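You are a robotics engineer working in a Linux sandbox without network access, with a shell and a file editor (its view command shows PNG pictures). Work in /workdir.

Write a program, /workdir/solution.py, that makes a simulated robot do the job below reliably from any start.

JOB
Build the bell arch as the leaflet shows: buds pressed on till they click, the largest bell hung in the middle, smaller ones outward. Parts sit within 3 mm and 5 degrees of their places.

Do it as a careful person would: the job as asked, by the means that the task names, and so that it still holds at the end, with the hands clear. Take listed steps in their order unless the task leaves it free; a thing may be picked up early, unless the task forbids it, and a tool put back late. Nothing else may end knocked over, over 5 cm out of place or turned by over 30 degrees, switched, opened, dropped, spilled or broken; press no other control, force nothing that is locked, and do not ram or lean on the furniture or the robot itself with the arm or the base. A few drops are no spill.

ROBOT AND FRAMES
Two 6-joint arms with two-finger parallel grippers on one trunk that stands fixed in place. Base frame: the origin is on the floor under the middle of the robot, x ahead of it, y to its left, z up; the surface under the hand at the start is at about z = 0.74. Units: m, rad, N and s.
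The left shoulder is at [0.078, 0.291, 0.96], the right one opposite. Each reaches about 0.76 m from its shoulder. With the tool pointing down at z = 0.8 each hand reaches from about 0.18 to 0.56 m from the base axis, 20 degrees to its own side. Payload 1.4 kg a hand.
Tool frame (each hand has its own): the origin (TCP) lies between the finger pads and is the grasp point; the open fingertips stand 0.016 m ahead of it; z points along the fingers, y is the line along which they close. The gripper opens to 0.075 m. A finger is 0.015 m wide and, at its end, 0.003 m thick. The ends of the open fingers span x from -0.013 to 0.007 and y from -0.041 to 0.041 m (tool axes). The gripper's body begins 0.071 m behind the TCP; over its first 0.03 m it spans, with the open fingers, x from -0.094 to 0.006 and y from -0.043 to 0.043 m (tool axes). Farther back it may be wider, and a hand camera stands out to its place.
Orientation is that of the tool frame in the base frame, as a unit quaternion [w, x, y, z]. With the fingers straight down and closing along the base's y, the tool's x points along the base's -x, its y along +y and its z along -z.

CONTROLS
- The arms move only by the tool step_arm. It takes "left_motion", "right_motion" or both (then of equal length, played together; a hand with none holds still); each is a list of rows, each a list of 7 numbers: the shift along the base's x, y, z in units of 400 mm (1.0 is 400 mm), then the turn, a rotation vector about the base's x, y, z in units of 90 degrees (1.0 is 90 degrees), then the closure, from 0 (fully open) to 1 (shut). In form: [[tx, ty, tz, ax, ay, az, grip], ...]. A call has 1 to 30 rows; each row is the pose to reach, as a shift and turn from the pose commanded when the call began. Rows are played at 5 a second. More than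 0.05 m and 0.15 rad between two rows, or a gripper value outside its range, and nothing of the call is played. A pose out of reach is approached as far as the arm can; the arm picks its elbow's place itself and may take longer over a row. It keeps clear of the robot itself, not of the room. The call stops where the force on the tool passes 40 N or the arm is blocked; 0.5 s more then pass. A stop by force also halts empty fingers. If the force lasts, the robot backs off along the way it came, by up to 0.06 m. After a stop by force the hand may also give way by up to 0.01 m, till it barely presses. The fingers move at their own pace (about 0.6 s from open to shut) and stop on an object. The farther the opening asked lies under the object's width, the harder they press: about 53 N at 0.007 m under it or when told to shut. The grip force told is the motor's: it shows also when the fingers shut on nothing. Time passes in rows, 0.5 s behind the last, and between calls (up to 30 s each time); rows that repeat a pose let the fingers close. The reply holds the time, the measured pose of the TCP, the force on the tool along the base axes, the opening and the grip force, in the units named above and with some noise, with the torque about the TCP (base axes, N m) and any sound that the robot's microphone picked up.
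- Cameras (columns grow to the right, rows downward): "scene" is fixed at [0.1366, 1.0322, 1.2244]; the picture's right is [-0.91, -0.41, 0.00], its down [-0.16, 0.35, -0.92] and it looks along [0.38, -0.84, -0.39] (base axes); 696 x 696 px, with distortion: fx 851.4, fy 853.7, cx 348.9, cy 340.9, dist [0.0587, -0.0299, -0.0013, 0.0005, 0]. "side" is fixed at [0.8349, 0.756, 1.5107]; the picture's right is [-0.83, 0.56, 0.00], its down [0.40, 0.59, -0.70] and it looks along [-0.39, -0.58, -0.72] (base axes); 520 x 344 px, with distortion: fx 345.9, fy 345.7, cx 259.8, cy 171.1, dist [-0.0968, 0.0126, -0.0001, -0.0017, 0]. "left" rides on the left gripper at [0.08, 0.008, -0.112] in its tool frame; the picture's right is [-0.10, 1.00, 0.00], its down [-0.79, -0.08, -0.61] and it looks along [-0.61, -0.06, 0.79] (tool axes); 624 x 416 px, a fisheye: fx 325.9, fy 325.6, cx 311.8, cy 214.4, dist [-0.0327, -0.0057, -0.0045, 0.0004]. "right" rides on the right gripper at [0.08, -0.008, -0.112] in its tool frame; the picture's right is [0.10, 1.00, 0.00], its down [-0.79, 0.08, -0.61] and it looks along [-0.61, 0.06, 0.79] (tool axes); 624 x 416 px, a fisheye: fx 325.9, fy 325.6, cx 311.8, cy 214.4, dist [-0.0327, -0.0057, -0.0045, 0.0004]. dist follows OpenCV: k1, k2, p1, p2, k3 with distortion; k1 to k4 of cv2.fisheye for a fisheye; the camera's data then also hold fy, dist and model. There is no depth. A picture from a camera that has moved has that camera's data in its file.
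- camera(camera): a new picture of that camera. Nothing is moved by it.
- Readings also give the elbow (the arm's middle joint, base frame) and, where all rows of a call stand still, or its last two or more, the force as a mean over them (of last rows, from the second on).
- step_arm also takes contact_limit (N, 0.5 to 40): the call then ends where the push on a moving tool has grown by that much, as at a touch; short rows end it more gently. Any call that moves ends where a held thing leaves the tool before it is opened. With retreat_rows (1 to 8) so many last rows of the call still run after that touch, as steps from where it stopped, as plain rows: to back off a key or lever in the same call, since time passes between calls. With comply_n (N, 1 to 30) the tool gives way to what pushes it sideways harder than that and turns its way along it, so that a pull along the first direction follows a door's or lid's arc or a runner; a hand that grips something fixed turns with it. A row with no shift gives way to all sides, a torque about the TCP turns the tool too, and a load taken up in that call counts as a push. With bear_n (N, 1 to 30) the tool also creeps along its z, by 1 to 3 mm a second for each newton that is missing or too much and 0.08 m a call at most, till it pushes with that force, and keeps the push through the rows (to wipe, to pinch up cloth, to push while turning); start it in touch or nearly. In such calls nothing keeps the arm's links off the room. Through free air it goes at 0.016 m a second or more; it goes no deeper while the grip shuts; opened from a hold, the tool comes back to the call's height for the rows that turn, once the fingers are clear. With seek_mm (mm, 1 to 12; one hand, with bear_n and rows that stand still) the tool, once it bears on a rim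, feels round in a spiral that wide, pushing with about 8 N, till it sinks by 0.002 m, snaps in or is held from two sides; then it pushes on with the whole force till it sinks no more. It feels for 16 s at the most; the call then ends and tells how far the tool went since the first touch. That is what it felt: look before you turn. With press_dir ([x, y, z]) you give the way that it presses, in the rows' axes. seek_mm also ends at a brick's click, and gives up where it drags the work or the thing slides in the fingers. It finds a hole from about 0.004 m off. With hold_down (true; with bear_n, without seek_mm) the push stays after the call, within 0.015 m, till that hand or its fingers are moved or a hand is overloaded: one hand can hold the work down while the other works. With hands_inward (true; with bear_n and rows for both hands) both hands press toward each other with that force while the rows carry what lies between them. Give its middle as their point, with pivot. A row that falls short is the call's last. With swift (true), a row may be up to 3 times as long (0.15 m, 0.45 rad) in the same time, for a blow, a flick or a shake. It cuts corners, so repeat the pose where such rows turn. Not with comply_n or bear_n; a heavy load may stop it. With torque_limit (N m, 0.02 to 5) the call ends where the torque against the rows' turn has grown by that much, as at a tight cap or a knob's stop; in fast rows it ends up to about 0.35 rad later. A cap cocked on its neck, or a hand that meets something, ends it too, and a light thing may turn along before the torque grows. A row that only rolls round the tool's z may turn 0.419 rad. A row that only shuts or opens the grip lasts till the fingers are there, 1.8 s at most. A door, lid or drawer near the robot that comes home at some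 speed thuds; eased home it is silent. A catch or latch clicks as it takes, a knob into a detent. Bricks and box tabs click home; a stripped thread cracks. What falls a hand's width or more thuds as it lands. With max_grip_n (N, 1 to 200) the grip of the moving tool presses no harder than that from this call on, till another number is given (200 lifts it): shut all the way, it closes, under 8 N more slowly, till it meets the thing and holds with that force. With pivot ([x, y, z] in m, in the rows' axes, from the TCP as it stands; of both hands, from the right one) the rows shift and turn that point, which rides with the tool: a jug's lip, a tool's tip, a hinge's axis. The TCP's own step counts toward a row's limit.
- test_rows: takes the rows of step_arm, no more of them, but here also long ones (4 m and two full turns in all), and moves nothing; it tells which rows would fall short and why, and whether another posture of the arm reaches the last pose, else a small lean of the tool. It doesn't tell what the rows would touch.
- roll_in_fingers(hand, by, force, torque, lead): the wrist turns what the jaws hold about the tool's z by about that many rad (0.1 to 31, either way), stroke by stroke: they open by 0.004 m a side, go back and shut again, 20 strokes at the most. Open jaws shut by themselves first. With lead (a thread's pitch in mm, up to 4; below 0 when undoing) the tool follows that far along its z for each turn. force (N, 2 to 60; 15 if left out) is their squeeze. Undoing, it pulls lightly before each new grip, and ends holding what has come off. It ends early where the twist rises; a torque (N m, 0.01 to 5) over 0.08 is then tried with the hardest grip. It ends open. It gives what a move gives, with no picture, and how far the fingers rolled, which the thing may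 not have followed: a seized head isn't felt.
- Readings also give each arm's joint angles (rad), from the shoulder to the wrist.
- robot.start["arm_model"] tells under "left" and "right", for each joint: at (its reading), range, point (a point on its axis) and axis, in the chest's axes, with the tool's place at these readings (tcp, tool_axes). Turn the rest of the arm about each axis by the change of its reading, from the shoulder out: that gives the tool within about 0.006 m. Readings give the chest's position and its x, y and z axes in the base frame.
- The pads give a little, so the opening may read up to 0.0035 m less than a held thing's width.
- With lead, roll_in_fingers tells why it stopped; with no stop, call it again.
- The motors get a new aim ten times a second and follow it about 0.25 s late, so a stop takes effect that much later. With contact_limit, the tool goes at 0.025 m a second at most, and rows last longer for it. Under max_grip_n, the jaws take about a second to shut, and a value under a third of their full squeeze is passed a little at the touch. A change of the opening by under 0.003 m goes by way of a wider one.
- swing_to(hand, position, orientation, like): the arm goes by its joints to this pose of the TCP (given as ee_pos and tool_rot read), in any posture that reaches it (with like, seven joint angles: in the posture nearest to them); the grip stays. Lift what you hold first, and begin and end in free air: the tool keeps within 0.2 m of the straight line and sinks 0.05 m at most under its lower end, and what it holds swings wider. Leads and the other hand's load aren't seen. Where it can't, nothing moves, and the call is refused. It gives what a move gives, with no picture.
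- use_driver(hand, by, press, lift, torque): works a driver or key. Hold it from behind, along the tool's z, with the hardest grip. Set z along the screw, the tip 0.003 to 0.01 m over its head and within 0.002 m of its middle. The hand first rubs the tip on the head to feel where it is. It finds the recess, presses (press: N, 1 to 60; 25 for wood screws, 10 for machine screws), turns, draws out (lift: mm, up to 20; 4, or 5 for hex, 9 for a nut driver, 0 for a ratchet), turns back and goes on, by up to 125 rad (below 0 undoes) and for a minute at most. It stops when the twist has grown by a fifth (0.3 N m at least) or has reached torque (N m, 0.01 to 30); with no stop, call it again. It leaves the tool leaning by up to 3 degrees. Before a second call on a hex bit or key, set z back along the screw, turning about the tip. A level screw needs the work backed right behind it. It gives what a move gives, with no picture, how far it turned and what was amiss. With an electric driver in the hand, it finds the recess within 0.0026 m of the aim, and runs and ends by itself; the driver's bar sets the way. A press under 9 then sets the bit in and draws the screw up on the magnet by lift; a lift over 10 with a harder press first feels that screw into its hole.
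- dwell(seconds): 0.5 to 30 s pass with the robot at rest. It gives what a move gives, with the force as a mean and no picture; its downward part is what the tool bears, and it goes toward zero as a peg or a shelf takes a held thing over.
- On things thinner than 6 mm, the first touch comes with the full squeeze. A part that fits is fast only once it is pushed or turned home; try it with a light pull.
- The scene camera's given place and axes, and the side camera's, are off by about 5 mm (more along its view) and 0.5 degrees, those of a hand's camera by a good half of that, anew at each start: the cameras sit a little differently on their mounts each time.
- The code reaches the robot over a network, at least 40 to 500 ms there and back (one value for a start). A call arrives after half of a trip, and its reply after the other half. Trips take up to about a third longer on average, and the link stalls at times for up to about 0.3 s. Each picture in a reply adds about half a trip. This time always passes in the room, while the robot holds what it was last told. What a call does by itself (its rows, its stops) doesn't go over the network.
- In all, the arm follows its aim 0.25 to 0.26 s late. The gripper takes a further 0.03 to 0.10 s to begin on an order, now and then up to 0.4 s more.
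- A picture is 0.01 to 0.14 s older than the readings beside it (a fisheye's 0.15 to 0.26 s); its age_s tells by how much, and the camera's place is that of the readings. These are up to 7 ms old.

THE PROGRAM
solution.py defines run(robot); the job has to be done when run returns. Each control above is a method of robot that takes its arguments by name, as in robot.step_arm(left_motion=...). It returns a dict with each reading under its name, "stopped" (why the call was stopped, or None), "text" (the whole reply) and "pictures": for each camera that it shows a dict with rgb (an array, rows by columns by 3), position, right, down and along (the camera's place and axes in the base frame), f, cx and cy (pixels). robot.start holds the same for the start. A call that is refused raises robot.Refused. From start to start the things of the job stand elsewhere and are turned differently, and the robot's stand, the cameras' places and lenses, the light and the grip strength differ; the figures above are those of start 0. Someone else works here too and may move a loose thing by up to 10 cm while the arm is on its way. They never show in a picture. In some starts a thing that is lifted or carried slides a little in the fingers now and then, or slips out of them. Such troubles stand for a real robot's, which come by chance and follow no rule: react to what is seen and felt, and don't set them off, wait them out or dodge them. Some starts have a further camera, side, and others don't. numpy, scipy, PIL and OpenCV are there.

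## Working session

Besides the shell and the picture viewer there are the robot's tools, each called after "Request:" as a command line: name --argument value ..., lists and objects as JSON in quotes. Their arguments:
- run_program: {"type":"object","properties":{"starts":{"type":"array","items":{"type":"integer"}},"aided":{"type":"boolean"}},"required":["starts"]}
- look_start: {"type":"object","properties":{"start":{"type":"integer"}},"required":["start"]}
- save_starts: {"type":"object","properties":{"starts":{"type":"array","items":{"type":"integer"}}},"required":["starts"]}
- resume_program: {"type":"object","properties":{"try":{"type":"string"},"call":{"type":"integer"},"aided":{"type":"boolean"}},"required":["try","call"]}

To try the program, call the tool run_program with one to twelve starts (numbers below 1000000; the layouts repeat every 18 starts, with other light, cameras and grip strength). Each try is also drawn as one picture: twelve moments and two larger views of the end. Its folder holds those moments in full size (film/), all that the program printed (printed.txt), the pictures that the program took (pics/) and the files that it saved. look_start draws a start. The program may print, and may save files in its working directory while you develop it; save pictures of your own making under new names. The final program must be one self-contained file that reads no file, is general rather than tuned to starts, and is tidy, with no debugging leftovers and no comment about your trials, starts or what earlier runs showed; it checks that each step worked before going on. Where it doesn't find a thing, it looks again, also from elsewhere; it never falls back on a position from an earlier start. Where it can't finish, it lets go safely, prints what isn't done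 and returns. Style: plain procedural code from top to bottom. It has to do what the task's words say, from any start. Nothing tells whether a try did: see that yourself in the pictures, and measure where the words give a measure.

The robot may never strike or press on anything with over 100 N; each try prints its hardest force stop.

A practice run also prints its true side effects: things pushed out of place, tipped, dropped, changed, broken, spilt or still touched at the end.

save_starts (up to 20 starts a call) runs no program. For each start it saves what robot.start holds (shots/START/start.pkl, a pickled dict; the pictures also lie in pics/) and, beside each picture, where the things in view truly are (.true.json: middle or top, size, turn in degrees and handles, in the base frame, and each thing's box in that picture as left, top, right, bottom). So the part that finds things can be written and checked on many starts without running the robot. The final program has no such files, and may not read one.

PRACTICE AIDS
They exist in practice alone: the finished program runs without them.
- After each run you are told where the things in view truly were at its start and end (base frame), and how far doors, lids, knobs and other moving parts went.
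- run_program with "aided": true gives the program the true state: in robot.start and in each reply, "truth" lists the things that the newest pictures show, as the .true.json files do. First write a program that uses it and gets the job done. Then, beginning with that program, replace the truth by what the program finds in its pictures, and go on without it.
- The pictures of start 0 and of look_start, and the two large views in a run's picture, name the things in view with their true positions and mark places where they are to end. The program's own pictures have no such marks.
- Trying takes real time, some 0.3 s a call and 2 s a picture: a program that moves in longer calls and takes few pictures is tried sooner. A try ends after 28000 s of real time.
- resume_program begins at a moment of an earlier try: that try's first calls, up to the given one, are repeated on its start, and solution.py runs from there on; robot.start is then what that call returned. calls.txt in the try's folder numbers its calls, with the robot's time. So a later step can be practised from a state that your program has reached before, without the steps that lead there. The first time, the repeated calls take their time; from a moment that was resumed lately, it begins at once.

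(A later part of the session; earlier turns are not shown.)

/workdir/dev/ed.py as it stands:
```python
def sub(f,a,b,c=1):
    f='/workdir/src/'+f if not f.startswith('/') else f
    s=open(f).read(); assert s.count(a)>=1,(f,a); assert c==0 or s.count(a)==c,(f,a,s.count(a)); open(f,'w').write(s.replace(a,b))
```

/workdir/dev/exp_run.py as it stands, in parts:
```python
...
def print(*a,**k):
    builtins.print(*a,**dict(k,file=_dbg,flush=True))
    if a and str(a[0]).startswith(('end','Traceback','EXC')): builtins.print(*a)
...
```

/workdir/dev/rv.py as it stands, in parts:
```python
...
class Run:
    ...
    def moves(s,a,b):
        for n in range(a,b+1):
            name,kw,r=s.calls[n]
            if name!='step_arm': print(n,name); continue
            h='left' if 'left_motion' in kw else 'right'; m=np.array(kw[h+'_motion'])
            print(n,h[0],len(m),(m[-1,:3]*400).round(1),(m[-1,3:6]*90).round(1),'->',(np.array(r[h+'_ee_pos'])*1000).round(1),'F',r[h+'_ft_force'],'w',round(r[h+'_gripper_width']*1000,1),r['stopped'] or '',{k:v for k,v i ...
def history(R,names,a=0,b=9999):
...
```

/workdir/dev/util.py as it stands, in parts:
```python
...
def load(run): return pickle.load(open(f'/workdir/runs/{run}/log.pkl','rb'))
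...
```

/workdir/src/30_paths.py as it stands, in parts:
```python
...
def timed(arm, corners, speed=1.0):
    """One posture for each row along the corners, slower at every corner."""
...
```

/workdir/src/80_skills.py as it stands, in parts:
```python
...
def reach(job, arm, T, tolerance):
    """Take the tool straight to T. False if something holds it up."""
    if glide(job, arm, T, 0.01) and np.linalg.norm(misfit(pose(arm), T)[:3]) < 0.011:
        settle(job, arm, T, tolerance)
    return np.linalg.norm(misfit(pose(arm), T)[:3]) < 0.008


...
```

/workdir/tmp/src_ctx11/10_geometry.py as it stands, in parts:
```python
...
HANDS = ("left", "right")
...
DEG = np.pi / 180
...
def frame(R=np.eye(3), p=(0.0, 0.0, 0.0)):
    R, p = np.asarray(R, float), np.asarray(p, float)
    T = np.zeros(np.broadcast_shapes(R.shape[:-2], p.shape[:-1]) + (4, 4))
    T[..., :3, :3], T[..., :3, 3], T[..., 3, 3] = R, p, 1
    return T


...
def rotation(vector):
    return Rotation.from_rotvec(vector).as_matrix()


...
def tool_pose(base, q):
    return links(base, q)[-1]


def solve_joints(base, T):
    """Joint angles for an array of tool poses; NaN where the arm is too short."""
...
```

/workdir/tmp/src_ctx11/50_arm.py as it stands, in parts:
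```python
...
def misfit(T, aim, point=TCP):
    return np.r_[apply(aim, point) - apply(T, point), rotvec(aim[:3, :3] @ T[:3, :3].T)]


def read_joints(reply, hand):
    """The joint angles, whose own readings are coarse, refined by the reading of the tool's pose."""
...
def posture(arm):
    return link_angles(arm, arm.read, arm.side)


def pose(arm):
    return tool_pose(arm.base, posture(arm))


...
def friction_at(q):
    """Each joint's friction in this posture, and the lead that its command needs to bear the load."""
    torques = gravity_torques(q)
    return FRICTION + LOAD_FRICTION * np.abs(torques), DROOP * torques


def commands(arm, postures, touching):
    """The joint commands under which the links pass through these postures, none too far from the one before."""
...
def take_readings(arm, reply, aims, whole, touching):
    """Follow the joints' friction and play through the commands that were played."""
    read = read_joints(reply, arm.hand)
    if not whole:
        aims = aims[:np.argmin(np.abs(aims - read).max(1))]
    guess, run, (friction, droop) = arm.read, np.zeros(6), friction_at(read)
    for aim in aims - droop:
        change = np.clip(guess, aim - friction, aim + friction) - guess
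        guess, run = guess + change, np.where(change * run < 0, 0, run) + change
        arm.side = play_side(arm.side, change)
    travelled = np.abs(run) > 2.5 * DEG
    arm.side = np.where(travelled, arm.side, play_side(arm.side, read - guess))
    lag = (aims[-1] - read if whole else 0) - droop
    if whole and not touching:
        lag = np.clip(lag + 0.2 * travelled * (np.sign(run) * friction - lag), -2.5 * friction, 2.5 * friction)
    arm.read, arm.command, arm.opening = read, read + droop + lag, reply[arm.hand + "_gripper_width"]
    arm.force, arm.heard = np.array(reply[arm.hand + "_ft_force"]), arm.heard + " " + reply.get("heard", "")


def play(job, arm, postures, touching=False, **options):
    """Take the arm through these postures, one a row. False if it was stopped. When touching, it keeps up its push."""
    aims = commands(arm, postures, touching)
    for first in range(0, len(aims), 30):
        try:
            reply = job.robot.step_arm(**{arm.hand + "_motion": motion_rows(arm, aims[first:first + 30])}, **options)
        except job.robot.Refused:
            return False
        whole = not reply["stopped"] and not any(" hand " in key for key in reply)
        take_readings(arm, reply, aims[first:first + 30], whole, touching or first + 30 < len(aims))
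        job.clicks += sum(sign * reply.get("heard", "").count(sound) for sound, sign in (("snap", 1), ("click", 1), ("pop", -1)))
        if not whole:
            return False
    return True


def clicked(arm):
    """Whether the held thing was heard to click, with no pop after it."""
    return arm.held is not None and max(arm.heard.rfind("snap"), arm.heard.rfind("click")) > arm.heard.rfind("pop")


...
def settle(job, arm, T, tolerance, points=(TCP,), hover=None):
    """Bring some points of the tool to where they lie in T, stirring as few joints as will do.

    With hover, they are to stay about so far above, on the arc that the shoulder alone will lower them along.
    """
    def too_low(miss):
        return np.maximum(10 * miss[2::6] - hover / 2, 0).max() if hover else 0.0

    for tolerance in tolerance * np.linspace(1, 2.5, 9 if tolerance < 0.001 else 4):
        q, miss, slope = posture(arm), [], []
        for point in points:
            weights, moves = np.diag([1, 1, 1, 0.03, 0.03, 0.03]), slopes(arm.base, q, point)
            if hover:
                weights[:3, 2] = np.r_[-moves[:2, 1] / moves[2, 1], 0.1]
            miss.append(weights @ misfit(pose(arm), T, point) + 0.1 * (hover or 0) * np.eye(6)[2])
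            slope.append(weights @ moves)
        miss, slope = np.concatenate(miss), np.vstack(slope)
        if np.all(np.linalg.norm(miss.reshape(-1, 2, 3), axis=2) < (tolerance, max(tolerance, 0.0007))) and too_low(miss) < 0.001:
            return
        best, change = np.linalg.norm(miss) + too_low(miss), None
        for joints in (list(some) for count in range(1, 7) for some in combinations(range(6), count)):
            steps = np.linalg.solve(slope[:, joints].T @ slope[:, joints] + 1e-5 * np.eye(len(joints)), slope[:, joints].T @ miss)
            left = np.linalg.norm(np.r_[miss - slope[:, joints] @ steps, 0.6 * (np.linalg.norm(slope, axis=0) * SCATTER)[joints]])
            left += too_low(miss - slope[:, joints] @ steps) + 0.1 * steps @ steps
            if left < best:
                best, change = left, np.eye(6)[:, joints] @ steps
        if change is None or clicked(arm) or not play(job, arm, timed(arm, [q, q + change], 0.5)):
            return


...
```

```bash
cd /workdir/dev && cat > t110.py <<'EOF'
from rv import *
import glob,pickle,os
if not os.path.exists('../tmp/calls16.pkl'):
    A=[]
    for d in sorted(glob.glob('../runs/016_start*')):
        R=Run(d.split('/')[-1]); st=R.L[0][2]; S=[]
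        for n,(name,kw,r) in R.calls.items():
            if name!='step_arm': continue
            h='left' if 'left_motion' in kw else 'right'
            S.append((n,h,np.array(kw[h+'_motion']),read_joints(r,h),not r['stopped'] and not any(' hand ' in k for k in r),np.array(r[h+'_ft_force']),r[h+'_gripper_width']))
        A.append((d,{h:read_joints(st,h) for h in HANDS},S))
    pickle.dump(A,open('../tmp/calls16.pkl','wb'))
A=pickle.load(open('../tmp/calls16.pkl','rb'))
def replay(g_far,g_near,power):
    E=[]
    for d,q0,S in A:
        cmd=dict(q0); rd=dict(q0)
        for n,h,m,read,whole,f,w in S:
            C=tool_pose(frame(),cmd[h]); aims=solve_joints(frame(),frame(rotation(m[:,3:6]*np.pi/2)@C[:3,:3],C[:3,3]+0.4*m[:,:3]))
            if not whole: aims=aims[:np.argmin(np.abs(aims-read).max(1))]
            guess,run,(fr,dr)=rd[h],np.zeros(6),friction_at(read)
            for a in aims-dr:
                ch=np.clip(guess,a-fr,a+fr)-guess; guess,run=guess+ch,np.where(ch*run<0,0,run)+ch
            touching=len(m)==5 or len(m)==30 or (4<len(m)<8 and w<0.04 and m[-1,2]<-0.01 and np.abs(m[-1,:2]).max()<0.02)
            lag=(aims[-1]-read if whole else 0)-dr
            if whole and not touching:
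                if len(m)==3 and n>40: E.append(np.r_[read[2]/DEG,(read-guess)/DEG,np.abs(run)/DEG])
                tr=np.abs(run)>2.5*DEG; moved=(read-rd[h])*np.sign(run)>0.3*DEG
                k=np.r_[1,[1/max(np.sin(min(read[2],np.pi/2)),0.6)**power]*3,1,1]
                gain=np.minimum(np.where(tr,g_far,g_near*moved)*k,0.7)
                lag=np.clip(lag+gain*(np.sign(run)*fr-lag),-2.5*fr,2.5*fr)
            rd[h],cmd[h]=read,read+dr+lag
    E=np.array(E); s=''
    for lo,hi in ((0,50),(50,70),(70,180)):
        m=(E[:,0]>lo)&(E[:,0]<=hi); s+=' | '+' '.join('%.3f'%np.abs(E[m&(E[:,7+j]>0.1),1+j]).mean() for j in range(5))
    print(g_far,g_near,power,s,flush=True)
for a in ((.2,0,0),(.2,0,2),(.2,.1,0),(.2,.1,2),(.2,.2,2),(.1,.1,2),(.35,.1,1),(.1,0,2)): replay(*a)
EOF
time python t110.py
```

```text
0.2 0 0  | 0.156 0.676 0.955 0.552 0.260 | 0.149 0.313 0.477 0.398 0.305 | 0.182 0.432 0.385 0.487 0.330
0.2 0 2  | 0.155 0.502 0.887 0.560 0.257 | 0.152 0.293 0.437 0.385 0.310 | 0.181 0.435 0.385 0.489 0.330
0.2 0.1 0  | 0.135 0.506 0.873 0.471 0.208 | 0.115 0.285 0.384 0.305 0.222 | 0.152 0.408 0.359 0.440 0.277
0.2 0.1 2  | 0.132 0.401 0.845 0.443 0.205 | 0.118 0.273 0.399 0.292 0.223 | 0.153 0.410 0.363 0.439 0.279
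0.2 0.2 2  | 0.124 0.394 0.917 0.433 0.180 | 0.109 0.268 0.396 0.294 0.180 | 0.140 0.390 0.354 0.414 0.254
0.1 0.1 2  | 0.150 0.452 0.864 0.459 0.236 | 0.128 0.290 0.389 0.304 0.245 | 0.161 0.439 0.375 0.464 0.293
0.35 0.1 1  | 0.141 0.406 0.861 0.465 0.192 | 0.117 0.281 0.391 0.295 0.198 | 0.149 0.372 0.354 0.406 0.265
0.1 0 2  | 0.148 0.635 1.022 0.581 0.301 | 0.159 0.310 0.450 0.387 0.327 | 0.191 0.459 0.411 0.523 0.348
real	0m26.066s
user	0m23.654s
sys	0m1.581s
```

```bash
cd /workdir/dev && sed -i 's/^for a in ((.2,0,0).*/for a in ((.3,.3,0),(.3,.3,1),(.35,.2,1),(.5,.3,1),(.45,.45,0),(.6,.3,0),(.4,.25,0)): replay(*a)/' t110.py && python t110.py
```

```text
0.3 0.3 0  | 0.117 0.430 0.863 0.439 0.169 | 0.098 0.266 0.383 0.297 0.152 | 0.134 0.349 0.330 0.379 0.233
0.3 0.3 1  | 0.117 0.409 0.918 0.433 0.170 | 0.099 0.267 0.382 0.297 0.152 | 0.133 0.349 0.328 0.379 0.234
0.35 0.2 1  | 0.126 0.385 0.858 0.436 0.175 | 0.103 0.268 0.387 0.291 0.169 | 0.137 0.355 0.340 0.383 0.243
0.5 0.3 1  | 0.121 0.377 0.911 0.434 0.170 | 0.103 0.264 0.404 0.292 0.154 | 0.129 0.328 0.323 0.360 0.230
0.45 0.45 0  | 0.109 0.403 0.915 0.429 0.172 | 0.096 0.265 0.399 0.300 0.144 | 0.126 0.317 0.313 0.357 0.223
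0.6 0.3 0  | 0.121 0.418 0.860 0.436 0.172 | 0.110 0.264 0.403 0.292 0.154 | 0.128 0.319 0.318 0.356 0.231
0.4 0.25 0  | 0.122 0.416 0.864 0.433 0.168 | 0.102 0.268 0.390 0.293 0.156 | 0.132 0.340 0.330 0.373 0.235
```

```bash
cd /workdir/dev && cat > t111.py <<'EOF'
exec(open('t110.py').read().split('def replay')[0])
B={}
for d,q0,S in A:
    R=Run(d.split('/')[-1])
    for n,v in R.views.items():
        if 'state' in v: B[d,n+1]={h:a.command for h,a in v['state']['arms'].items()}
def replay(g_far,g_near,power,real=False):
    E=[]
    for d,q0,S in A:
        cmd=dict(q0); rd=dict(q0)
        for n,h,m,read,whole,f,w in S:
            if real and (d,n) in B: cmd=dict(B[d,n])
            C=tool_pose(frame(),cmd[h]); aims=solve_joints(frame(),frame(rotation(m[:,3:6]*np.pi/2)@C[:3,:3],C[:3,3]+0.4*m[:,:3]))
            if not whole: aims=aims[:np.argmin(np.abs(aims-read).max(1))]
            guess,run,(fr,dr)=rd[h],np.zeros(6),friction_at(read)
            for a in aims-dr:
                ch=np.clip(guess,a-fr,a+fr)-guess; guess,run=guess+ch,np.where(ch*run<0,0,run)+ch
            touching=len(m)==5 or len(m)==30 or (4<len(m)<8 and w<0.04 and m[-1,2]<-0.01 and np.abs(m[-1,:2]).max()<0.02)
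            lag=(aims[-1]-read if whole else 0)-dr
            if whole and not touching:
                if len(m)==3 and n>40 and (d,n) in B: E.append(np.r_[read[2]/DEG,(read-guess)/DEG,np.abs(run)/DEG])
                tr=np.abs(run)>2.5*DEG; moved=(read-rd[h])*np.sign(run)>0.3*DEG
                k=np.r_[1,[1/max(np.sin(min(read[2],np.pi/2)),0.6)**power]*3,1,1]
                gain=np.minimum(np.where(tr,g_far,g_near*moved)*k,0.7)
                lag=np.clip(lag+gain*(np.sign(run)*fr-lag),-2.5*fr,2.5*fr)
            rd[h],cmd[h]=read,read+dr+lag
    E=np.array(E); s=''
    for lo,hi in ((0,50),(50,70),(70,180)):
        m=(E[:,0]>lo)&(E[:,0]<=hi); s+=' | %d '%m.sum()+' '.join('%.3f'%np.abs(E[m&(E[:,7+j]>0.1),1+j]).mean() for j in range(5))
    print(g_far,g_near,power,real,s,flush=True)
for a in ((.2,0,0,True),(.2,0,0),(.3,.3,0),(.45,.45,0),(.4,.25,0)): replay(*a)
EOF
time python t111.py
```

```text
0.2 0 0 True  | 37 0.140 0.630 0.704 0.520 0.196 | 94 0.114 0.218 0.335 0.300 0.239 | 401 0.144 0.237 0.254 0.339 0.225
0.2 0 0 False  | 37 0.170 0.632 0.688 0.511 0.257 | 94 0.139 0.224 0.397 0.353 0.269 | 401 0.166 0.271 0.294 0.376 0.263
0.3 0.3 0 False  | 37 0.119 0.388 0.615 0.377 0.171 | 94 0.099 0.208 0.299 0.311 0.170 | 401 0.128 0.219 0.264 0.303 0.191
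0.45 0.45 0 False  | 37 0.113 0.344 0.731 0.382 0.164 | 94 0.096 0.207 0.313 0.314 0.149 | 401 0.118 0.190 0.241 0.275 0.186
0.4 0.25 0 False  | 37 0.127 0.363 0.657 0.378 0.167 | 94 0.099 0.203 0.290 0.310 0.170 | 401 0.123 0.209 0.260 0.293 0.194
real	0m14.879s
user	0m13.629s
sys	0m0.780s
```

```bash
cd /workdir/dev && cat > e1.py <<'EOF'
from ed import sub
f='../src/50_arm.py'
sub(f,'''        lag = np.clip(lag + 0.2 * travelled * (np.sign(run) * friction - lag), -2.5 * friction, 2.5 * friction)
''','''        sliding = travelled | ((read - arm.read) * np.sign(run) > 0.3 * DEG)
        lag = np.clip(lag + 0.4 * sliding * (np.sign(run) * friction - lag), -2.5 * friction, 2.5 * friction)
''')
sub(f,'''def play(job, arm, postures, touching=False, **options):
    """Take the arm through these postures, one a row. False if it was stopped. When touching, it keeps up its push."""
    aims = commands(arm, postures, touching)
    for first''','''def send(job, arm, aims, touching=False, **options):
    """Play these joint commands, one a row. False if the arm was stopped."""
    for first''')
sub(f,'''def clicked(arm):''','''def play(job, arm, postures, touching=False, **options):
    """Take the arm through these postures. False if it was stopped. When touching, it keeps up its push."""
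    return send(job, arm, commands(arm, postures, touching), touching, **options)


def shift_to(job, arm, q):
    """Take the arm to a posture close by; gently if it reaches far out, or it would swing past."""
    if q[2] > 70 * DEG:
        return play(job, arm, timed(arm, [posture(arm), q], 0.5))
    change = commands(arm, [q], False)[-1] - arm.command
    return send(job, arm, arm.command + np.array([0.2, 0.45, 0.7, 0.9, 1, 1])[:, None] * change)


def clicked(arm):''')
sub(f,'not play(job, arm, timed(arm, [q, q + change], 0.5))','not shift_to(job, arm, q + change)')
f='../src/80_skills.py'
sub(f,'''[:3]) < 0.011:
        settle(job, arm, T, tolerance)
    return np.linalg.norm(misfit(pose(arm), T)[:3]) < 0.008''','''[:3]) < 0.017:
        settle(job, arm, T, tolerance)
    print("  reach", misfit(pose(arm), T)[:3] * 1000, arm.force) if np.linalg.norm(misfit(pose(arm), T)[:3]) > 0.006 else 0
    return np.linalg.norm(misfit(pose(arm), T)[:3]) < 0.011''')
EOF
python e1.py && cd .. && ./build.sh dev/exp_run.py; cat src/85_plinth.py | sed -n 60,141p
```

```text
2457 solution.py
    T, strokes = laid_flat(things_of(job, "plinth")[0].T), []
    goal = job.board @ (flat_frame(0.008, 0, 0, np.pi) if T[:3, 0] @ job.board[:3, 0] < -0.5 else flat_frame(0.035, 0, 0, 0))
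    solids = fixed_solids("left") + solids_of(things_of(job, "leaflet")[0])
    for _ in range(15):
        misses = [(slot, (apply(goal, socket_mouth(slot) + past * slot * Y_AXIS) - apply(T, socket_mouth(slot))))
                  for past in (0.0, 0.035) for slot in (-1, 1)]
        misses = sorted(misses[:2], key=lambda miss: -np.linalg.norm(miss[1])) + misses[2:] * (not lies_flat(job, T))
        options = ((slot, unit(miss) * min(np.linalg.norm(miss), TOW_STROKE)) for slot, miss in misses
                   if np.linalg.norm(miss) > 0.012 and (lies_flat(job, T) or miss @ T[:3, 1] * slot > -0.3 * np.linalg.norm(miss)))
        slot, by = next((option for option in options if best_hitch(job, T, *option, solids)[0] > 0.2), (0, None))
        if not slot:
            break
        T = towed(job, T, slot, by)
        strokes.append((slot, by, T))
    return strokes


def plan_clearing(job, strokes):
    """A move that takes a part out of the way of the plinth or of the hand that draws it, or None."""
    swept = [solid(T, (0, 0, 0.03), (0.05, 0.195, 0.05), 0.012) for _, _, T in strokes]
    swept += [solid(frame(), apply(T, socket_mouth(slot)) - back * by + (-0.06, 0, 0.17), (0.1, 0.06, 0.1), 0.012)
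              for slot, by, T in strokes for back in (0, 1)]
    done = SimpleNamespace(**dict(vars(job), things=[new_thing("plinth", strokes[-1][2])] + job.things))
    for thing in (thing for thing in job.things if thing.kind in STEPS and thing.moves < 3):
        if gaps(apply(thing.T, job.shapes[thing.kind]["skin"])[None], 0.0, swept)[0] < 0:
            future = when_due(done, thing.kind)
            future.reserved = [(R, centre, half, 0.025) for R, centre, half, _ in swept]
            move = plan_route(future, thing, choices(job, thing, lying_at(thing.T)), [choices(future, thing, spot) for spot in goals_of(future, thing.kind)])
            if move:
                return move
    return None


def refit_plinth(job, views, guesses, slot):
    """Fit the plinth from each of some poses, turning about a socket, and keep the best. False if the pictures show it at none."""
    plinth, tries = things_of(job, "plinth")[0], []
    for T in guesses:
        tilt = 0.008 if lies_flat(job, T) else 0.06
        tries.append(match_shape(job, plinth, T, views, [0.004, 0.004, 0.002 + tilt / 15, tilt, tilt, 0.04], (24, 12, 6, 3, 2), 300, 4.0, socket_mouth(slot)))
    found = best_match(tries)
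    print("  plinth", [round(t["match"], 2) for t in tries])
    if found["match"] > 0.42:
        plinth.T = laid_flat(found["T"]) if lies_flat(job, found["T"]) else found["T"]
    return found["match"] > 0.42


def tow(job, slot, by):
    """One stroke, pulling till the soft arm has got there. The plinth is then looked at anew."""
    plinth = things_of(job, "plinth")[0]
    mark, arm, tool = best_hitch(job, plinth.T, slot, by, obstacles(job, job.arms["left"], plinth))
    grip = SimpleNamespace(gap=WALL_GAP, point=(inverse(plinth.T) @ tool)[:3, 3], widths=(0.011, 0.024), force=200)
    print("  hitch", round(mark, 2), arm.hand, np.arccos(-tool[2, 2]) / DEG)
    if np.isinf(mark) or not take(job, SimpleNamespace(thing=plinth, hand=arm.hand, grip=grip, take=tool)):
        return
    start, local = plinth.T, inverse(plinth.T) @ pose(arm)
    for share in (0, 0, 0, 0.35, 0.7, 1, 1, 1):
        aim = shifted(towed(job, start, slot, share * by) @ local, TOW_LIFT * UP)
        if not (holds(arm) and glide(job, arm, aim, 0.006, touching=True)):
            break
    print("  drawn", misfit(pose(arm), aim) * np.repeat([1000, 1 / DEG], 3), arm.force, arm.opening)
    glide(job, arm, shifted(pose(arm), -1.2 * TOW_LIFT * UP), 0.004)
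    let_go(job, arm, 0.006)
    views = [take_view(job, arm)]
    views += filter(None, [look_at(job, middle_of(plinth), views, 0.3)])
    guesses = [nudged(plinth.T, np.r_[0, 0, 0, 0, 0, yaw * DEG], socket_mouth(slot)) for yaw in (0, -5, 5)]
    if not refit_plinth(job, views, guesses + [laid_flat(T) for T in guesses] + [start], slot):
        lose(job, plinth)


def bring_plinth(job):
    """The first step of the leaflet. A plinth that lies too far out or askew is drawn in, as far as that succeeds."""
    while "plinth" not in missing(job) or search(job, "plinth"):
        strokes = plan_tow(job) if job.tows < 30 and not can_build(job) else []
        if not strokes:
            return True
        job.tows += 1
        move = plan_clearing(job, strokes)
        if move:
            do_move(job, move)
        else:
            tow(job, *strokes[0][:2])
    return False
```

Request:
run_program --starts '[98,88,89,92,94,97,85,102,104,93,99,95]' --aided true

```text
start 98: the program ran to its end; ended at 1040 s after 489 calls; force stops 0; side effects: none; picture: runs/018_start98/film.png
truly, at the start (base frame, m): rosewood plinth middle [0.39, 0.245, 0.775], turned -88.0 degrees; turned post middle [0.541, 0.192, 0.755], turned 33.0 degrees; turned post middle [0.232, -0.01, 0.847], turned 88.0 degrees; lintel middle [0.235, 0.241, 0.799], turned -88.0 degrees; tiny brass bell middle [0.233, -0.108, 0.78], turned 14.0 degrees; small brass bell middle [0.266, 0.657, 0.783], turned -23.0 degrees; medium brass bell middle [0.442, -0.072, 0.786], turned 179.0 degrees; large brass bell middle [0.193, 0.619, 0.789], turned 103.0 degrees; medium brass bell middle [0.283, 0.59, 0.786], turned 164.0 degrees; small brass bell middle [0.306, -0.007, 0.783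], turned -88.0 degrees; tiny brass bell middle [0.27, -0.15, 0.78], turned 23.0 degrees; brass bud middle [0.374, 0.525, 0.778], turned -126.0 degrees; brass bud middle [0.324, -0.155, 0.778], turned -120.0 degrees; blue felt board middle [0.32, 0.244, 0.755], turned -88.0 degrees
truly, at the end (base frame, m): rosewood plinth middle [0.39, 0.245, 0.775], turned -88.0 degrees; turned post middle [0.404, 0.411, 0.862], turned -138.0 degrees; turned post middle [0.413, 0.081, 0.862], turned 117.0 degrees; lintel middle [0.389, 0.246, 0.95], turned -88.0 degrees; tiny brass bell middle [0.375, 0.116, 0.91], turned -88.0 degrees; small brass bell middle [0.369, 0.332, 0.907], turned -88.0 degrees; medium brass bell middle [0.373, 0.203, 0.905], turned -88.0 degrees; large brass bell middle [0.372, 0.246, 0.902], turned 91.0 degrees; medium brass bell middle [0.371, 0.289, 0.905], turned 92.0 degrees; small brass bell middle [0.374, 0.16, 0.907], turned -88.0 degrees; tiny brass bell middle [0.368, 0.375, 0.91], turned 92.0 degrees; brass bud middle [0.404, 0.411, 0.961], turned -85.0 degrees; brass bud middle [0.413, 0.081, 0.961], turned -147.0 degrees; blue felt board middle [0.32, 0.244, 0.755], turned -88.0 degrees
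end 489 1039.5 1685 left []

start 88: the program ran to its end; ended at 913 s after 503 calls; force stops 1, the hardest at 40 N; side effects: none; picture: runs/018_start88/film.png
truly, at the start (base frame, m): rosewood plinth middle [0.394, 0.248, 0.775], turned -90.0 degrees; turned post middle [0.377, 0.781, 0.754], turned -7.0 degrees; turned post middle [0.302, 0.144, 0.847], turned -78.0 degrees; lintel middle [0.24, 0.248, 0.799], turned -90.0 degrees; tiny brass bell middle [0.227, 0.022, 0.78], turned 91.0 degrees; small brass bell middle [0.242, 0.622, 0.783], turned 30.0 degrees; medium brass bell middle [0.269, -0.133, 0.786], turned 33.0 degrees; large brass bell middle [0.36, 0.568, 0.789], turned 145.0 degrees; medium brass bell middle [0.194, 0.559, 0.786], turned -82.0 degrees; small brass bell middle [0.323, 0.014, 0.783], turned -178.0 degrees; tiny brass bell middle [0.373, -0.11, 0.78], turned 84.0 degrees; brass bud middle [0.508, 0.432, 0.751], turned -89.0 degrees; brass bud middle [0.36, -0.035, 0.778], turned -101.0 degrees; blue felt board middle [0.324, 0.248, 0.755], turned -90.0 degrees; bell arch leaflet middle [0.621, 0.448, 0.873], turned -90.0 degrees
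truly, at the end (base frame, m): rosewood plinth middle [0.394, 0.248, 0.775], turned -90.0 degrees; turned post middle [0.413, 0.083, 0.862], turned -27.0 degrees; turned post middle [0.413, 0.413, 0.862], turned -32.0 degrees; lintel middle [0.393, 0.248, 0.95], turned -90.0 degrees; tiny brass bell middle [0.376, 0.119, 0.91], turned 90.0 degrees; small brass bell middle [0.376, 0.162, 0.907], turned -90.0 degrees; medium brass bell middle [0.376, 0.205, 0.905], turned 90.0 degrees; large brass bell middle [0.376, 0.248, 0.902], turned 90.0 degrees; medium brass bell middle [0.376, 0.291, 0.905], turned -90.0 degrees; small brass bell middle [0.376, 0.334, 0.907], turned -90.0 degrees; tiny brass bell middle [0.376, 0.377, 0.91], turned 90.0 degrees; brass bud middle [0.413, 0.413, 0.961], turned 176.0 degrees; brass bud middle [0.412, 0.083, 0.961], turned -141.0 degrees; blue felt board middle [0.324, 0.248, 0.755], turned -90.0 degrees; bell arch leaflet middle [0.621, 0.448, 0.873], turned -90.0 degrees
end 503 913.1 1720 left []

start 89: the program ran to its end; ended at 1213 s after 531 calls; force stops 0; side effects: none; picture: runs/018_start89/film.png
truly, at the start (base frame, m): rosewood plinth middle [0.376, 0.201, 0.775], turned -89.0 degrees; turned post middle [0.446, 0.592, 0.847], turned 163.0 degrees; turned post middle [0.519, 0.092, 0.83], turned 34.0 degrees; lintel middle [0.221, 0.199, 0.799], turned -89.0 degrees; tiny brass bell middle [0.193, -0.018, 0.78], turned 54.0 degrees; small brass bell middle [0.244, 0.453, 0.783], turned 79.0 degrees; medium brass bell middle [0.53, -0.178, 0.75], turned -98.0 degrees; large brass bell middle [0.376, 0.693, 0.752], turned 6.0 degrees; medium brass bell middle [0.415, 0.536, 0.786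], turned 145.0 degrees; small brass bell middle [0.289, -0.05, 0.783], turned -89.0 degrees; tiny brass bell middle [0.369, -0.155, 0.78], turned -46.0 degrees; brass bud middle [0.335, 0.529, 0.778], turned 33.0 degrees; brass bud middle [0.251, -0.207, 0.778], turned 61.0 degrees; blue felt board middle [0.306, 0.2, 0.755], turned -89.0 degrees; bell arch leaflet middle [0.639, 0.371, 0.873], turned -95.0 degrees
truly, at the end (base frame, m): rosewood plinth middle [0.376, 0.201, 0.775], turned -89.0 degrees; turned post middle [0.392, 0.366, 0.862], turned 137.0 degrees; turned post middle [0.397, 0.037, 0.862], turned 13.0 degrees; lintel middle [0.375, 0.201, 0.95], turned -89.0 degrees; tiny brass bell middle [0.356, 0.33, 0.91], turned 91.0 degrees; small brass bell middle [0.359, 0.115, 0.907], turned -89.0 degrees; medium brass bell middle [0.359, 0.158, 0.905], turned 91.0 degrees; large brass bell middle [0.358, 0.201, 0.902], turned -89.0 degrees; medium brass bell middle [0.357, 0.244, 0.905], turned 91.0 degrees; small brass bell middle [0.357, 0.287, 0.907], turned -89.0 degrees; tiny brass bell middle [0.36, 0.072, 0.91], turned -89.0 degrees; brass bud middle [0.392, 0.366, 0.961], turned 43.0 degrees; brass bud middle [0.397, 0.037, 0.961], turned 26.0 degrees; blue felt board middle [0.306, 0.2, 0.755], turned -89.0 degrees
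end 531 1213.1 1920 left []

start 92: the program ran to its end; ended at 1124 s after 540 calls; force stops 0; side effects: none; picture: runs/018_start92/film.png
truly, at the start (base frame, m): rosewood plinth middle [0.459, 0.2, 0.775], turned 101.0 degrees; turned post middle [0.526, 0.557, 0.847], turned 60.0 degrees; turned post middle [0.432, -0.178, 0.847], turned 116.0 degrees; lintel middle [0.29, 0.209, 0.799], turned -90.0 degrees; tiny brass bell middle [0.289, -0.066, 0.78], turned -146.0 degrees; small brass bell middle [0.286, 0.511, 0.783], turned 148.0 degrees; medium brass bell middle [0.492, -0.192, 0.786], turned 3.0 degrees; large brass bell middle [0.457, 0.701, 0.752], turned -4.0 degrees; medium brass bell middle [0.347, 0.562, 0.786], turned -80.0 degrees; small brass bell middle [0.274, -0.012, 0.783], turned 115.0 degrees; tiny brass bell middle [0.355, -0.21, 0.78], turned -50.0 degrees; brass bud middle [0.426, 0.548, 0.778], turned 46.0 degrees; brass bud middle [0.568, -0.093, 0.75], turned 76.0 degrees; blue felt board middle [0.374, 0.21, 0.755], turned -90.0 degrees
truly, at the end (base frame, m): rosewood plinth middle [0.459, 0.2, 0.775], turned 101.0 degrees; turned post middle [0.409, 0.358, 0.862], turned 41.0 degrees; turned post middle [0.473, 0.034, 0.862], turned 137.0 degrees; lintel middle [0.46, 0.2, 0.95], turned 101.0 degrees; tiny brass bell middle [0.453, 0.33, 0.91], turned -79.0 degrees; small brass bell middle [0.461, 0.288, 0.907], turned 101.0 degrees; medium brass bell middle [0.486, 0.161, 0.905], turned -79.0 degrees; large brass bell middle [0.478, 0.203, 0.902], turned -78.0 degrees; medium brass bell middle [0.469, 0.246, 0.905], turned -79.0 degrees; small brass bell middle [0.494, 0.119, 0.907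], turned -79.0 degrees; tiny brass bell middle [0.503, 0.077, 0.91], turned -79.0 degrees; brass bud middle [0.473, 0.034, 0.961], turned -73.0 degrees; brass bud middle [0.409, 0.358, 0.961], turned 5.0 degrees; blue felt board middle [0.374, 0.21, 0.755], turned -90.0 degrees
end 540 1123.6 1838 left []

start 94: the program ran to its end; ended at 696 s after 425 calls; force stops 0; side effects: none; picture: runs/018_start94/film.png
truly, at the start (base frame, m): rosewood plinth middle [0.453, 0.21, 0.775], turned -91.0 degrees; turned post middle [0.429, 0.545, 0.847], turned 161.0 degrees; turned post middle [0.49, -0.182, 0.847], turned 98.0 degrees; lintel middle [0.298, 0.241, 0.79], turned 94.0 degrees; tiny brass bell middle [0.279, -0.037, 0.78], turned -91.0 degrees; small brass bell middle [0.523, 0.532, 0.783], turned -98.0 degrees; medium brass bell middle [0.423, -0.172, 0.786], turned 30.0 degrees; large brass bell middle [0.456, 0.609, 0.789], turned 111.0 degrees; medium brass bell middle [0.385, 0.607, 0.786], turned 63.0 degrees; small brass bell middle [0.322, -0.004, 0.783], turned -179.0 degrees; tiny brass bell middle [0.399, -0.108, 0.78], turned -40.0 degrees; brass bud middle [0.381, 0.373, 0.778], turned -79.0 degrees; brass bud middle [0.318, -0.182, 0.778], turned 101.0 degrees; blue felt board middle [0.383, 0.211, 0.755], turned -91.0 degrees; bell arch leaflet middle [0.731, 0.244, 0.873], turned -76.0 degrees
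truly, at the end (base frame, m): rosewood plinth middle [0.454, 0.21, 0.775], turned -91.0 degrees; turned post middle [0.475, 0.374, 0.862], turned 140.0 degrees; turned post middle [0.469, 0.044, 0.862], turned 88.0 degrees; lintel middle [0.453, 0.21, 0.95], turned -91.0 degrees; tiny brass bell middle [0.438, 0.339, 0.91], turned -91.0 degrees; small brass bell middle [0.437, 0.296, 0.907], turned -91.0 degrees; medium brass bell middle [0.436, 0.253, 0.905], turned 89.0 degrees; large brass bell middle [0.436, 0.21, 0.902], turned 89.0 degrees; medium brass bell middle [0.435, 0.167, 0.905], turned 89.0 degrees; small brass bell middle [0.434, 0.124, 0.907], turned -91.0 degrees; tiny brass bell middle [0.433, 0.081, 0.91], turned -91.0 degrees; brass bud middle [0.475, 0.374, 0.961], turned 10.0 degrees; brass bud middle [0.469, 0.044, 0.961], turned 80.0 degrees; blue felt board middle [0.383, 0.211, 0.755], turned -91.0 degrees
end 425 695.9 1213 left []

start 97: the program ran to its end; ended at 1482 s after 772 calls; force stops 0; side effects: none; picture: runs/018_start97/film.png
truly, at the start (base frame, m): rosewood plinth middle [0.614, 0.083, 0.772], turned 8.0 degrees; turned post middle [0.475, 0.512, 0.847], turned 15.0 degrees; turned post middle [0.587, -0.062, 0.83], turned -52.0 degrees; lintel middle [0.328, 0.206, 0.799], turned -90.0 degrees; tiny brass bell middle [0.314, -0.044, 0.78], turned -90.0 degrees; small brass bell middle [0.529, 0.546, 0.783], turned -1.0 degrees; medium brass bell middle [0.512, -0.277, 0.75], turned 176.0 degrees; large brass bell middle [0.48, 0.383, 0.789], turned 30.0 degrees; medium brass bell middle [0.392, 0.474, 0.786], turned 38.0 degrees; small brass bell middle [0.367, -0.074, 0.783], turned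 -4.0 degrees; tiny brass bell middle [0.406, -0.154, 0.78], turned -134.0 degrees; brass bud middle [0.49, 0.296, 0.778], turned 128.0 degrees; brass bud middle [0.445, -0.069, 0.778], turned 55.0 degrees; blue felt board middle [0.412, 0.207, 0.755], turned -90.0 degrees
truly, at the end (base frame, m): rosewood plinth middle [0.474, 0.212, 0.775], turned -73.0 degrees; turned post middle [0.443, 0.375, 0.862], turned -9.0 degrees; turned post middle [0.541, 0.059, 0.862], turned -46.0 degrees; lintel middle [0.474, 0.211, 0.95], turned -73.0 degrees; tiny brass bell middle [0.495, 0.083, 0.91], turned -73.0 degrees; small brass bell middle [0.431, 0.289, 0.907], turned -73.0 degrees; medium brass bell middle [0.47, 0.165, 0.905], turned -73.0 degrees; large brass bell middle [0.457, 0.207, 0.902], turned 107.0 degrees; medium brass bell middle [0.444, 0.248, 0.905], turned 107.0 degrees; small brass bell middle [0.483, 0.124, 0.907], turned 107.0 degrees; tiny brass bell middle [0.418, 0.33, 0.91], turned -73.0 degrees; brass bud middle [0.541, 0.059, 0.961], turned 92.0 degrees; brass bud middle [0.443, 0.375, 0.961], turned 44.0 degrees; blue felt board middle [0.412, 0.207, 0.755], turned -90.0 degrees
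end 772 1482.0 2188 left []

start 85: the program ran to its end; ended at 958 s after 458 calls; force stops 0; side effects: none; picture: runs/018_start85/film.png
truly, at the start (base frame, m): rosewood plinth middle [0.494, 0.048, 0.775], turned -90.0 degrees; turned post middle [0.662, 0.219, 0.807], turned -54.0 degrees; turned post middle [0.619, -0.054, 0.83], turned -23.0 degrees; lintel middle [0.34, 0.048, 0.799], turned -90.0 degrees; tiny brass bell middle [0.34, -0.283, 0.78], turned 165.0 degrees; small brass bell middle [0.574, 0.463, 0.783], turned 51.0 degrees; medium brass bell middle [0.474, -0.322, 0.786], turned 178.0 degrees; large brass bell middle [0.636, 0.315, 0.759], turned 78.0 degrees; medium brass bell middle [0.327, 0.428, 0.786], turned -128.0 degrees; small brass bell middle [0.293, -0.344, 0.783], turned 2.0 degrees; tiny brass bell middle [0.4, -0.326, 0.78], turned 64.0 degrees; brass bud middle [0.438, 0.268, 0.778], turned -98.0 degrees; brass bud middle [0.57, -0.372, 0.778], turned 2.0 degrees; blue felt board middle [0.424, 0.048, 0.755], turned -90.0 degrees
truly, at the end (base frame, m): rosewood plinth middle [0.494, 0.048, 0.775], turned -90.0 degrees; turned post middle [0.513, 0.213, 0.862], turned -64.0 degrees; turned post middle [0.512, -0.117, 0.862], turned -24.0 degrees; lintel middle [0.493, 0.048, 0.95], turned -90.0 degrees; tiny brass bell middle [0.476, 0.176, 0.91], turned -90.0 degrees; small brass bell middle [0.476, 0.134, 0.907], turned 90.0 degrees; medium brass bell middle [0.476, 0.004, 0.905], turned -90.0 degrees; large brass bell middle [0.476, 0.047, 0.902], turned 90.0 degrees; medium brass bell middle [0.476, 0.09, 0.905], turned -90.0 degrees; small brass bell middle [0.476, -0.038, 0.907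], turned 90.0 degrees; tiny brass bell middle [0.476, -0.081, 0.91], turned 90.0 degrees; brass bud middle [0.512, 0.213, 0.961], turned -134.0 degrees; brass bud middle [0.512, -0.117, 0.961], turned 82.0 degrees
end 458 957.9 1670 left []

start 102: the program ran to its end; ended at 1498 s after 737 calls; force stops 0; side effects: none; picture: runs/018_start102/film.png
truly, at the start (base frame, m): rosewood plinth middle [0.533, 0.196, 0.775], turned -89.0 degrees; turned post middle [0.452, 0.169, 0.847], turned 98.0 degrees; turned post middle [0.66, -0.124, 0.83], turned -17.0 degrees; lintel middle [0.379, 0.193, 0.799], turned -89.0 degrees; tiny brass bell middle [0.321, 0.036, 0.78], turned -55.0 degrees; small brass bell middle [0.61, 0.439, 0.783], turned 106.0 degrees; medium brass bell middle [0.692, -0.017, 0.75], turned -84.0 degrees; large brass bell middle [0.422, 0.45, 0.789], turned -1.0 degrees; medium brass bell middle [0.373, 0.602, 0.786], turned 132.0 degrees; small brass bell middle [0.361, -0.065, 0.783], turned 16.0 degrees; tiny brass bell middle [0.489, -0.224, 0.78], turned 174.0 degrees; brass bud middle [0.471, 0.511, 0.778], turned 130.0 degrees; brass bud middle [0.528, -0.164, 0.778], turned -56.0 degrees; blue felt board middle [0.463, 0.194, 0.755], turned -89.0 degrees
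truly, at the end (base frame, m): rosewood plinth middle [0.534, 0.196, 0.775], turned -89.0 degrees; turned post middle [0.549, 0.361, 0.862], turned 134.0 degrees; turned post middle [0.555, 0.031, 0.862], turned -47.0 degrees; lintel middle [0.533, 0.196, 0.95], turned -89.0 degrees; tiny brass bell middle [0.513, 0.325, 0.91], turned -89.0 degrees; small brass bell middle [0.517, 0.11, 0.907], turned 91.0 degrees; medium brass bell middle [0.516, 0.153, 0.905], turned -89.0 degrees; large brass bell middle [0.515, 0.196, 0.902], turned -89.0 degrees; medium brass bell middle [0.514, 0.239, 0.905], turned 91.0 degrees; small brass bell middle [0.514, 0.282, 0.907], turned 91.0 degrees; tiny brass bell middle [0.517, 0.067, 0.91], turned 91.0 degrees; brass bud middle [0.549, 0.361, 0.961], turned 112.0 degrees; brass bud middle [0.555, 0.031, 0.961], turned -55.0 degrees
end 737 1497.5 2393 left []

start 104: the program ran to its end; ended at 1622 s after 868 calls; force stops 1, the hardest at 40 N; side effects: none; picture: runs/018_start104/film.png
truly, at the start (base frame, m): rosewood plinth middle [0.589, 0.158, 0.775], turned 88.0 degrees; turned post middle [0.443, 0.311, 0.847], turned 93.0 degrees; turned post middle [0.472, -0.059, 0.847], turned 109.0 degrees; lintel middle [0.344, 0.145, 0.79], turned 91.0 degrees; tiny brass bell middle [0.366, -0.075, 0.78], turned -91.0 degrees; small brass bell middle [0.387, 0.511, 0.783], turned 26.0 degrees; medium brass bell middle [0.619, -0.232, 0.786], turned -42.0 degrees; large brass bell middle [0.461, 0.587, 0.789], turned -38.0 degrees; medium brass bell middle [0.384, 0.39, 0.786], turned -91.0 degrees; small brass bell middle [0.481, 0.046, 0.783], turned -94.0 degrees; tiny brass bell middle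 [0.522, -0.21, 0.78], turned -179.0 degrees; brass bud middle [0.607, 0.5, 0.778], turned -46.0 degrees; brass bud middle [0.466, -0.25, 0.778], turned 83.0 degrees; blue felt board middle [0.468, 0.174, 0.755], turned -91.0 degrees
truly, at the end (base frame, m): rosewood plinth middle [0.473, 0.169, 0.775], turned 90.0 degrees; turned post middle [0.454, 0.334, 0.862], turned 94.0 degrees; turned post middle [0.455, 0.004, 0.862], turned 117.0 degrees; lintel middle [0.474, 0.169, 0.95], turned 90.0 degrees; tiny brass bell middle [0.491, 0.298, 0.91], turned -90.0 degrees; small brass bell middle [0.491, 0.083, 0.907], turned 90.0 degrees; medium brass bell middle [0.491, 0.126, 0.905], turned -90.0 degrees; large brass bell middle [0.491, 0.169, 0.902], turned -90.0 degrees; medium brass bell middle [0.491, 0.212, 0.905], turned -90.0 degrees; small brass bell middle [0.491, 0.255, 0.907], turned -90.0 degrees; tiny brass bell middle [0.492, 0.04, 0.91], turned 90.0 degrees; brass bud middle [0.454, 0.334, 0.961], turned 4.0 degrees; brass bud middle [0.455, 0.004, 0.961], turned 154.0 degrees
end 868 1621.8 2458 left []

start 93: the program ran to its end; ended at 896 s after 511 calls; force stops 0; side effects: none; picture: runs/018_start93/film.png
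truly, at the start (base frame, m): rosewood plinth middle [0.383, 0.059, 0.775], turned -91.0 degrees; turned post middle [0.532, 0.236, 0.755], turned 27.0 degrees; turned post middle [0.298, -0.049, 0.847], turned 146.0 degrees; lintel middle [0.229, 0.062, 0.799], turned -91.0 degrees; tiny brass bell middle [0.185, -0.188, 0.78], turned -114.0 degrees; small brass bell middle [0.463, 0.47, 0.783], turned -12.0 degrees; medium brass bell middle [0.339, -0.332, 0.786], turned 92.0 degrees; large brass bell middle [0.369, 0.515, 0.777], turned -119.0 degrees; medium brass bell middle [0.205, 0.353, 0.786], turned -48.0 degrees; small brass bell middle [0.324, -0.184, 0.783], turned 37.0 degrees; tiny brass bell middle [0.273, -0.42, 0.747], turned -51.0 degrees; brass bud middle [0.27, 0.391, 0.778], turned 93.0 degrees; brass bud middle [0.481, -0.263, 0.76], turned -128.0 degrees; blue felt board middle [0.313, 0.06, 0.755], turned -91.0 degrees; bell arch leaflet middle [0.67, 0.253, 0.873], turned -74.0 degrees
truly, at the end (base frame, m): rosewood plinth middle [0.383, 0.059, 0.775], turned -91.0 degrees; turned post middle [0.405, 0.223, 0.862], turned 3.0 degrees; turned post middle [0.399, -0.107, 0.862], turned 129.0 degrees; lintel middle [0.382, 0.059, 0.95], turned -91.0 degrees; tiny brass bell middle [0.367, 0.188, 0.91], turned -91.0 degrees; small brass bell middle [0.364, -0.027, 0.907], turned -91.0 degrees; medium brass bell middle [0.364, 0.016, 0.905], turned 89.0 degrees; large brass bell middle [0.365, 0.059, 0.902], turned 89.0 degrees; medium brass bell middle [0.366, 0.102, 0.905], turned -91.0 degrees; small brass bell middle [0.366, 0.145, 0.907], turned 89.0 degrees; tiny brass bell middle [0.363, -0.07, 0.91], turned 89.0 degrees; brass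 bud middle [0.405, 0.223, 0.961], turned -52.0 degrees; brass bud middle [0.399, -0.107, 0.961], turned -37.0 degrees
end 511 896.2 1596 left []

start 99: the program ran to its end; ended at 1159 s after 574 calls; force stops 0; side effects: none; picture: runs/018_start99/film.png
truly, at the start (base frame, m): rosewood plinth middle [0.44, 0.066, 0.775], turned -90.0 degrees; turned post middle [0.525, 0.39, 0.847], turned -169.0 degrees; turned post middle [0.419, -0.257, 0.847], turned -163.0 degrees; lintel middle [0.285, 0.066, 0.799], turned -90.0 degrees; tiny brass bell middle [0.27, -0.184, 0.78], turned -90.0 degrees; small brass bell middle [0.291, 0.416, 0.783], turned 71.0 degrees; medium brass bell middle [0.383, -0.316, 0.786], turned -166.0 degrees; large brass bell middle [0.346, 0.337, 0.789], turned -59.0 degrees; medium brass bell middle [0.267, 0.34, 0.786], turned -147.0 degrees; small brass bell middle [0.562, -0.03, 0.765], turned 12.0 degrees; tiny brass bell middle [0.292, -0.334, 0.78], turned -115.0 degrees; brass bud middle [0.221, 0.175, 0.778], turned 178.0 degrees; brass bud middle [0.434, -0.343, 0.778], turned 9.0 degrees; blue felt board middle [0.37, 0.066, 0.755], turned -90.0 degrees
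truly, at the end (base frame, m): rosewood plinth middle [0.44, 0.066, 0.775], turned -90.0 degrees; turned post middle [0.459, 0.231, 0.862], turned 169.0 degrees; turned post middle [0.459, -0.099, 0.862], turned -143.0 degrees; lintel middle [0.439, 0.066, 0.95], turned -90.0 degrees; tiny brass bell middle [0.421, 0.195, 0.91], turned 90.0 degrees; small brass bell middle [0.422, 0.152, 0.907], turned 90.0 degrees; medium brass bell middle [0.421, 0.023, 0.905], turned -90.0 degrees; large brass bell middle [0.422, 0.066, 0.902], turned -90.0 degrees; medium brass bell middle [0.422, 0.109, 0.905], turned -90.0 degrees; small brass bell middle [0.422, -0.02, 0.907], turned -90.0 degrees; tiny brass bell middle [0.421, -0.063, 0.91], turned -90.0 degrees; brass bud middle [0.458, 0.231, 0.961], turned -60.0 degrees; brass bud middle [0.459, -0.099, 0.961], turned 142.0 degrees
end 574 1158.5 1802 left []

start 95: the program ran to its end; ended at 1044 s after 570 calls; force stops 0; side effects: none; picture: runs/018_start95/film.png
truly, at the start (base frame, m): rosewood plinth middle [0.547, 0.086, 0.775], turned -90.0 degrees; turned post middle [0.473, 0.354, 0.847], turned -161.0 degrees; turned post middle [0.4, -0.321, 0.847], turned 96.0 degrees; lintel middle [0.396, 0.136, 0.79], turned 87.0 degrees; tiny brass bell middle [0.376, -0.164, 0.78], turned -90.0 degrees; small brass bell middle [0.635, 0.383, 0.783], turned -166.0 degrees; medium brass bell middle [0.618, -0.299, 0.786], turned -2.0 degrees; large brass bell middle [0.431, 0.486, 0.789], turned 157.0 degrees; medium brass bell middle [0.342, 0.39, 0.786], turned 34.0 degrees; small brass bell middle [0.631, -0.032, 0.783], turned -33.0 degrees; tiny brass bell middle [0.439, -0.267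, 0.78], turned -114.0 degrees; brass bud middle [0.524, 0.369, 0.778], turned -36.0 degrees; brass bud middle [0.525, -0.188, 0.778], turned 112.0 degrees; blue felt board middle [0.477, 0.086, 0.755], turned -90.0 degrees
truly, at the end (base frame, m): rosewood plinth middle [0.547, 0.086, 0.775], turned -90.0 degrees; turned post middle [0.566, 0.25, 0.862], turned -175.0 degrees; turned post middle [0.565, -0.079, 0.862], turned 167.0 degrees; lintel middle [0.546, 0.086, 0.95], turned -90.0 degrees; tiny brass bell middle [0.529, 0.215, 0.91], turned -90.0 degrees; small brass bell middle [0.529, 0.172, 0.907], turned -90.0 degrees; medium brass bell middle [0.529, 0.043, 0.905], turned 90.0 degrees; large brass bell middle [0.529, 0.086, 0.902], turned 90.0 degrees; medium brass bell middle [0.529, 0.129, 0.905], turned 90.0 degrees; small brass bell middle [0.529, 0.0, 0.907], turned -90.0 degrees; tiny brass bell middle [0.528, -0.043, 0.91], turned -90.0 degrees; brass bud middle [0.566, 0.25, 0.961], turned -100.0 degrees; brass bud middle [0.565, -0.079, 0.961], turned 172.0 degrees
end 570 1043.7 1736 left []
```

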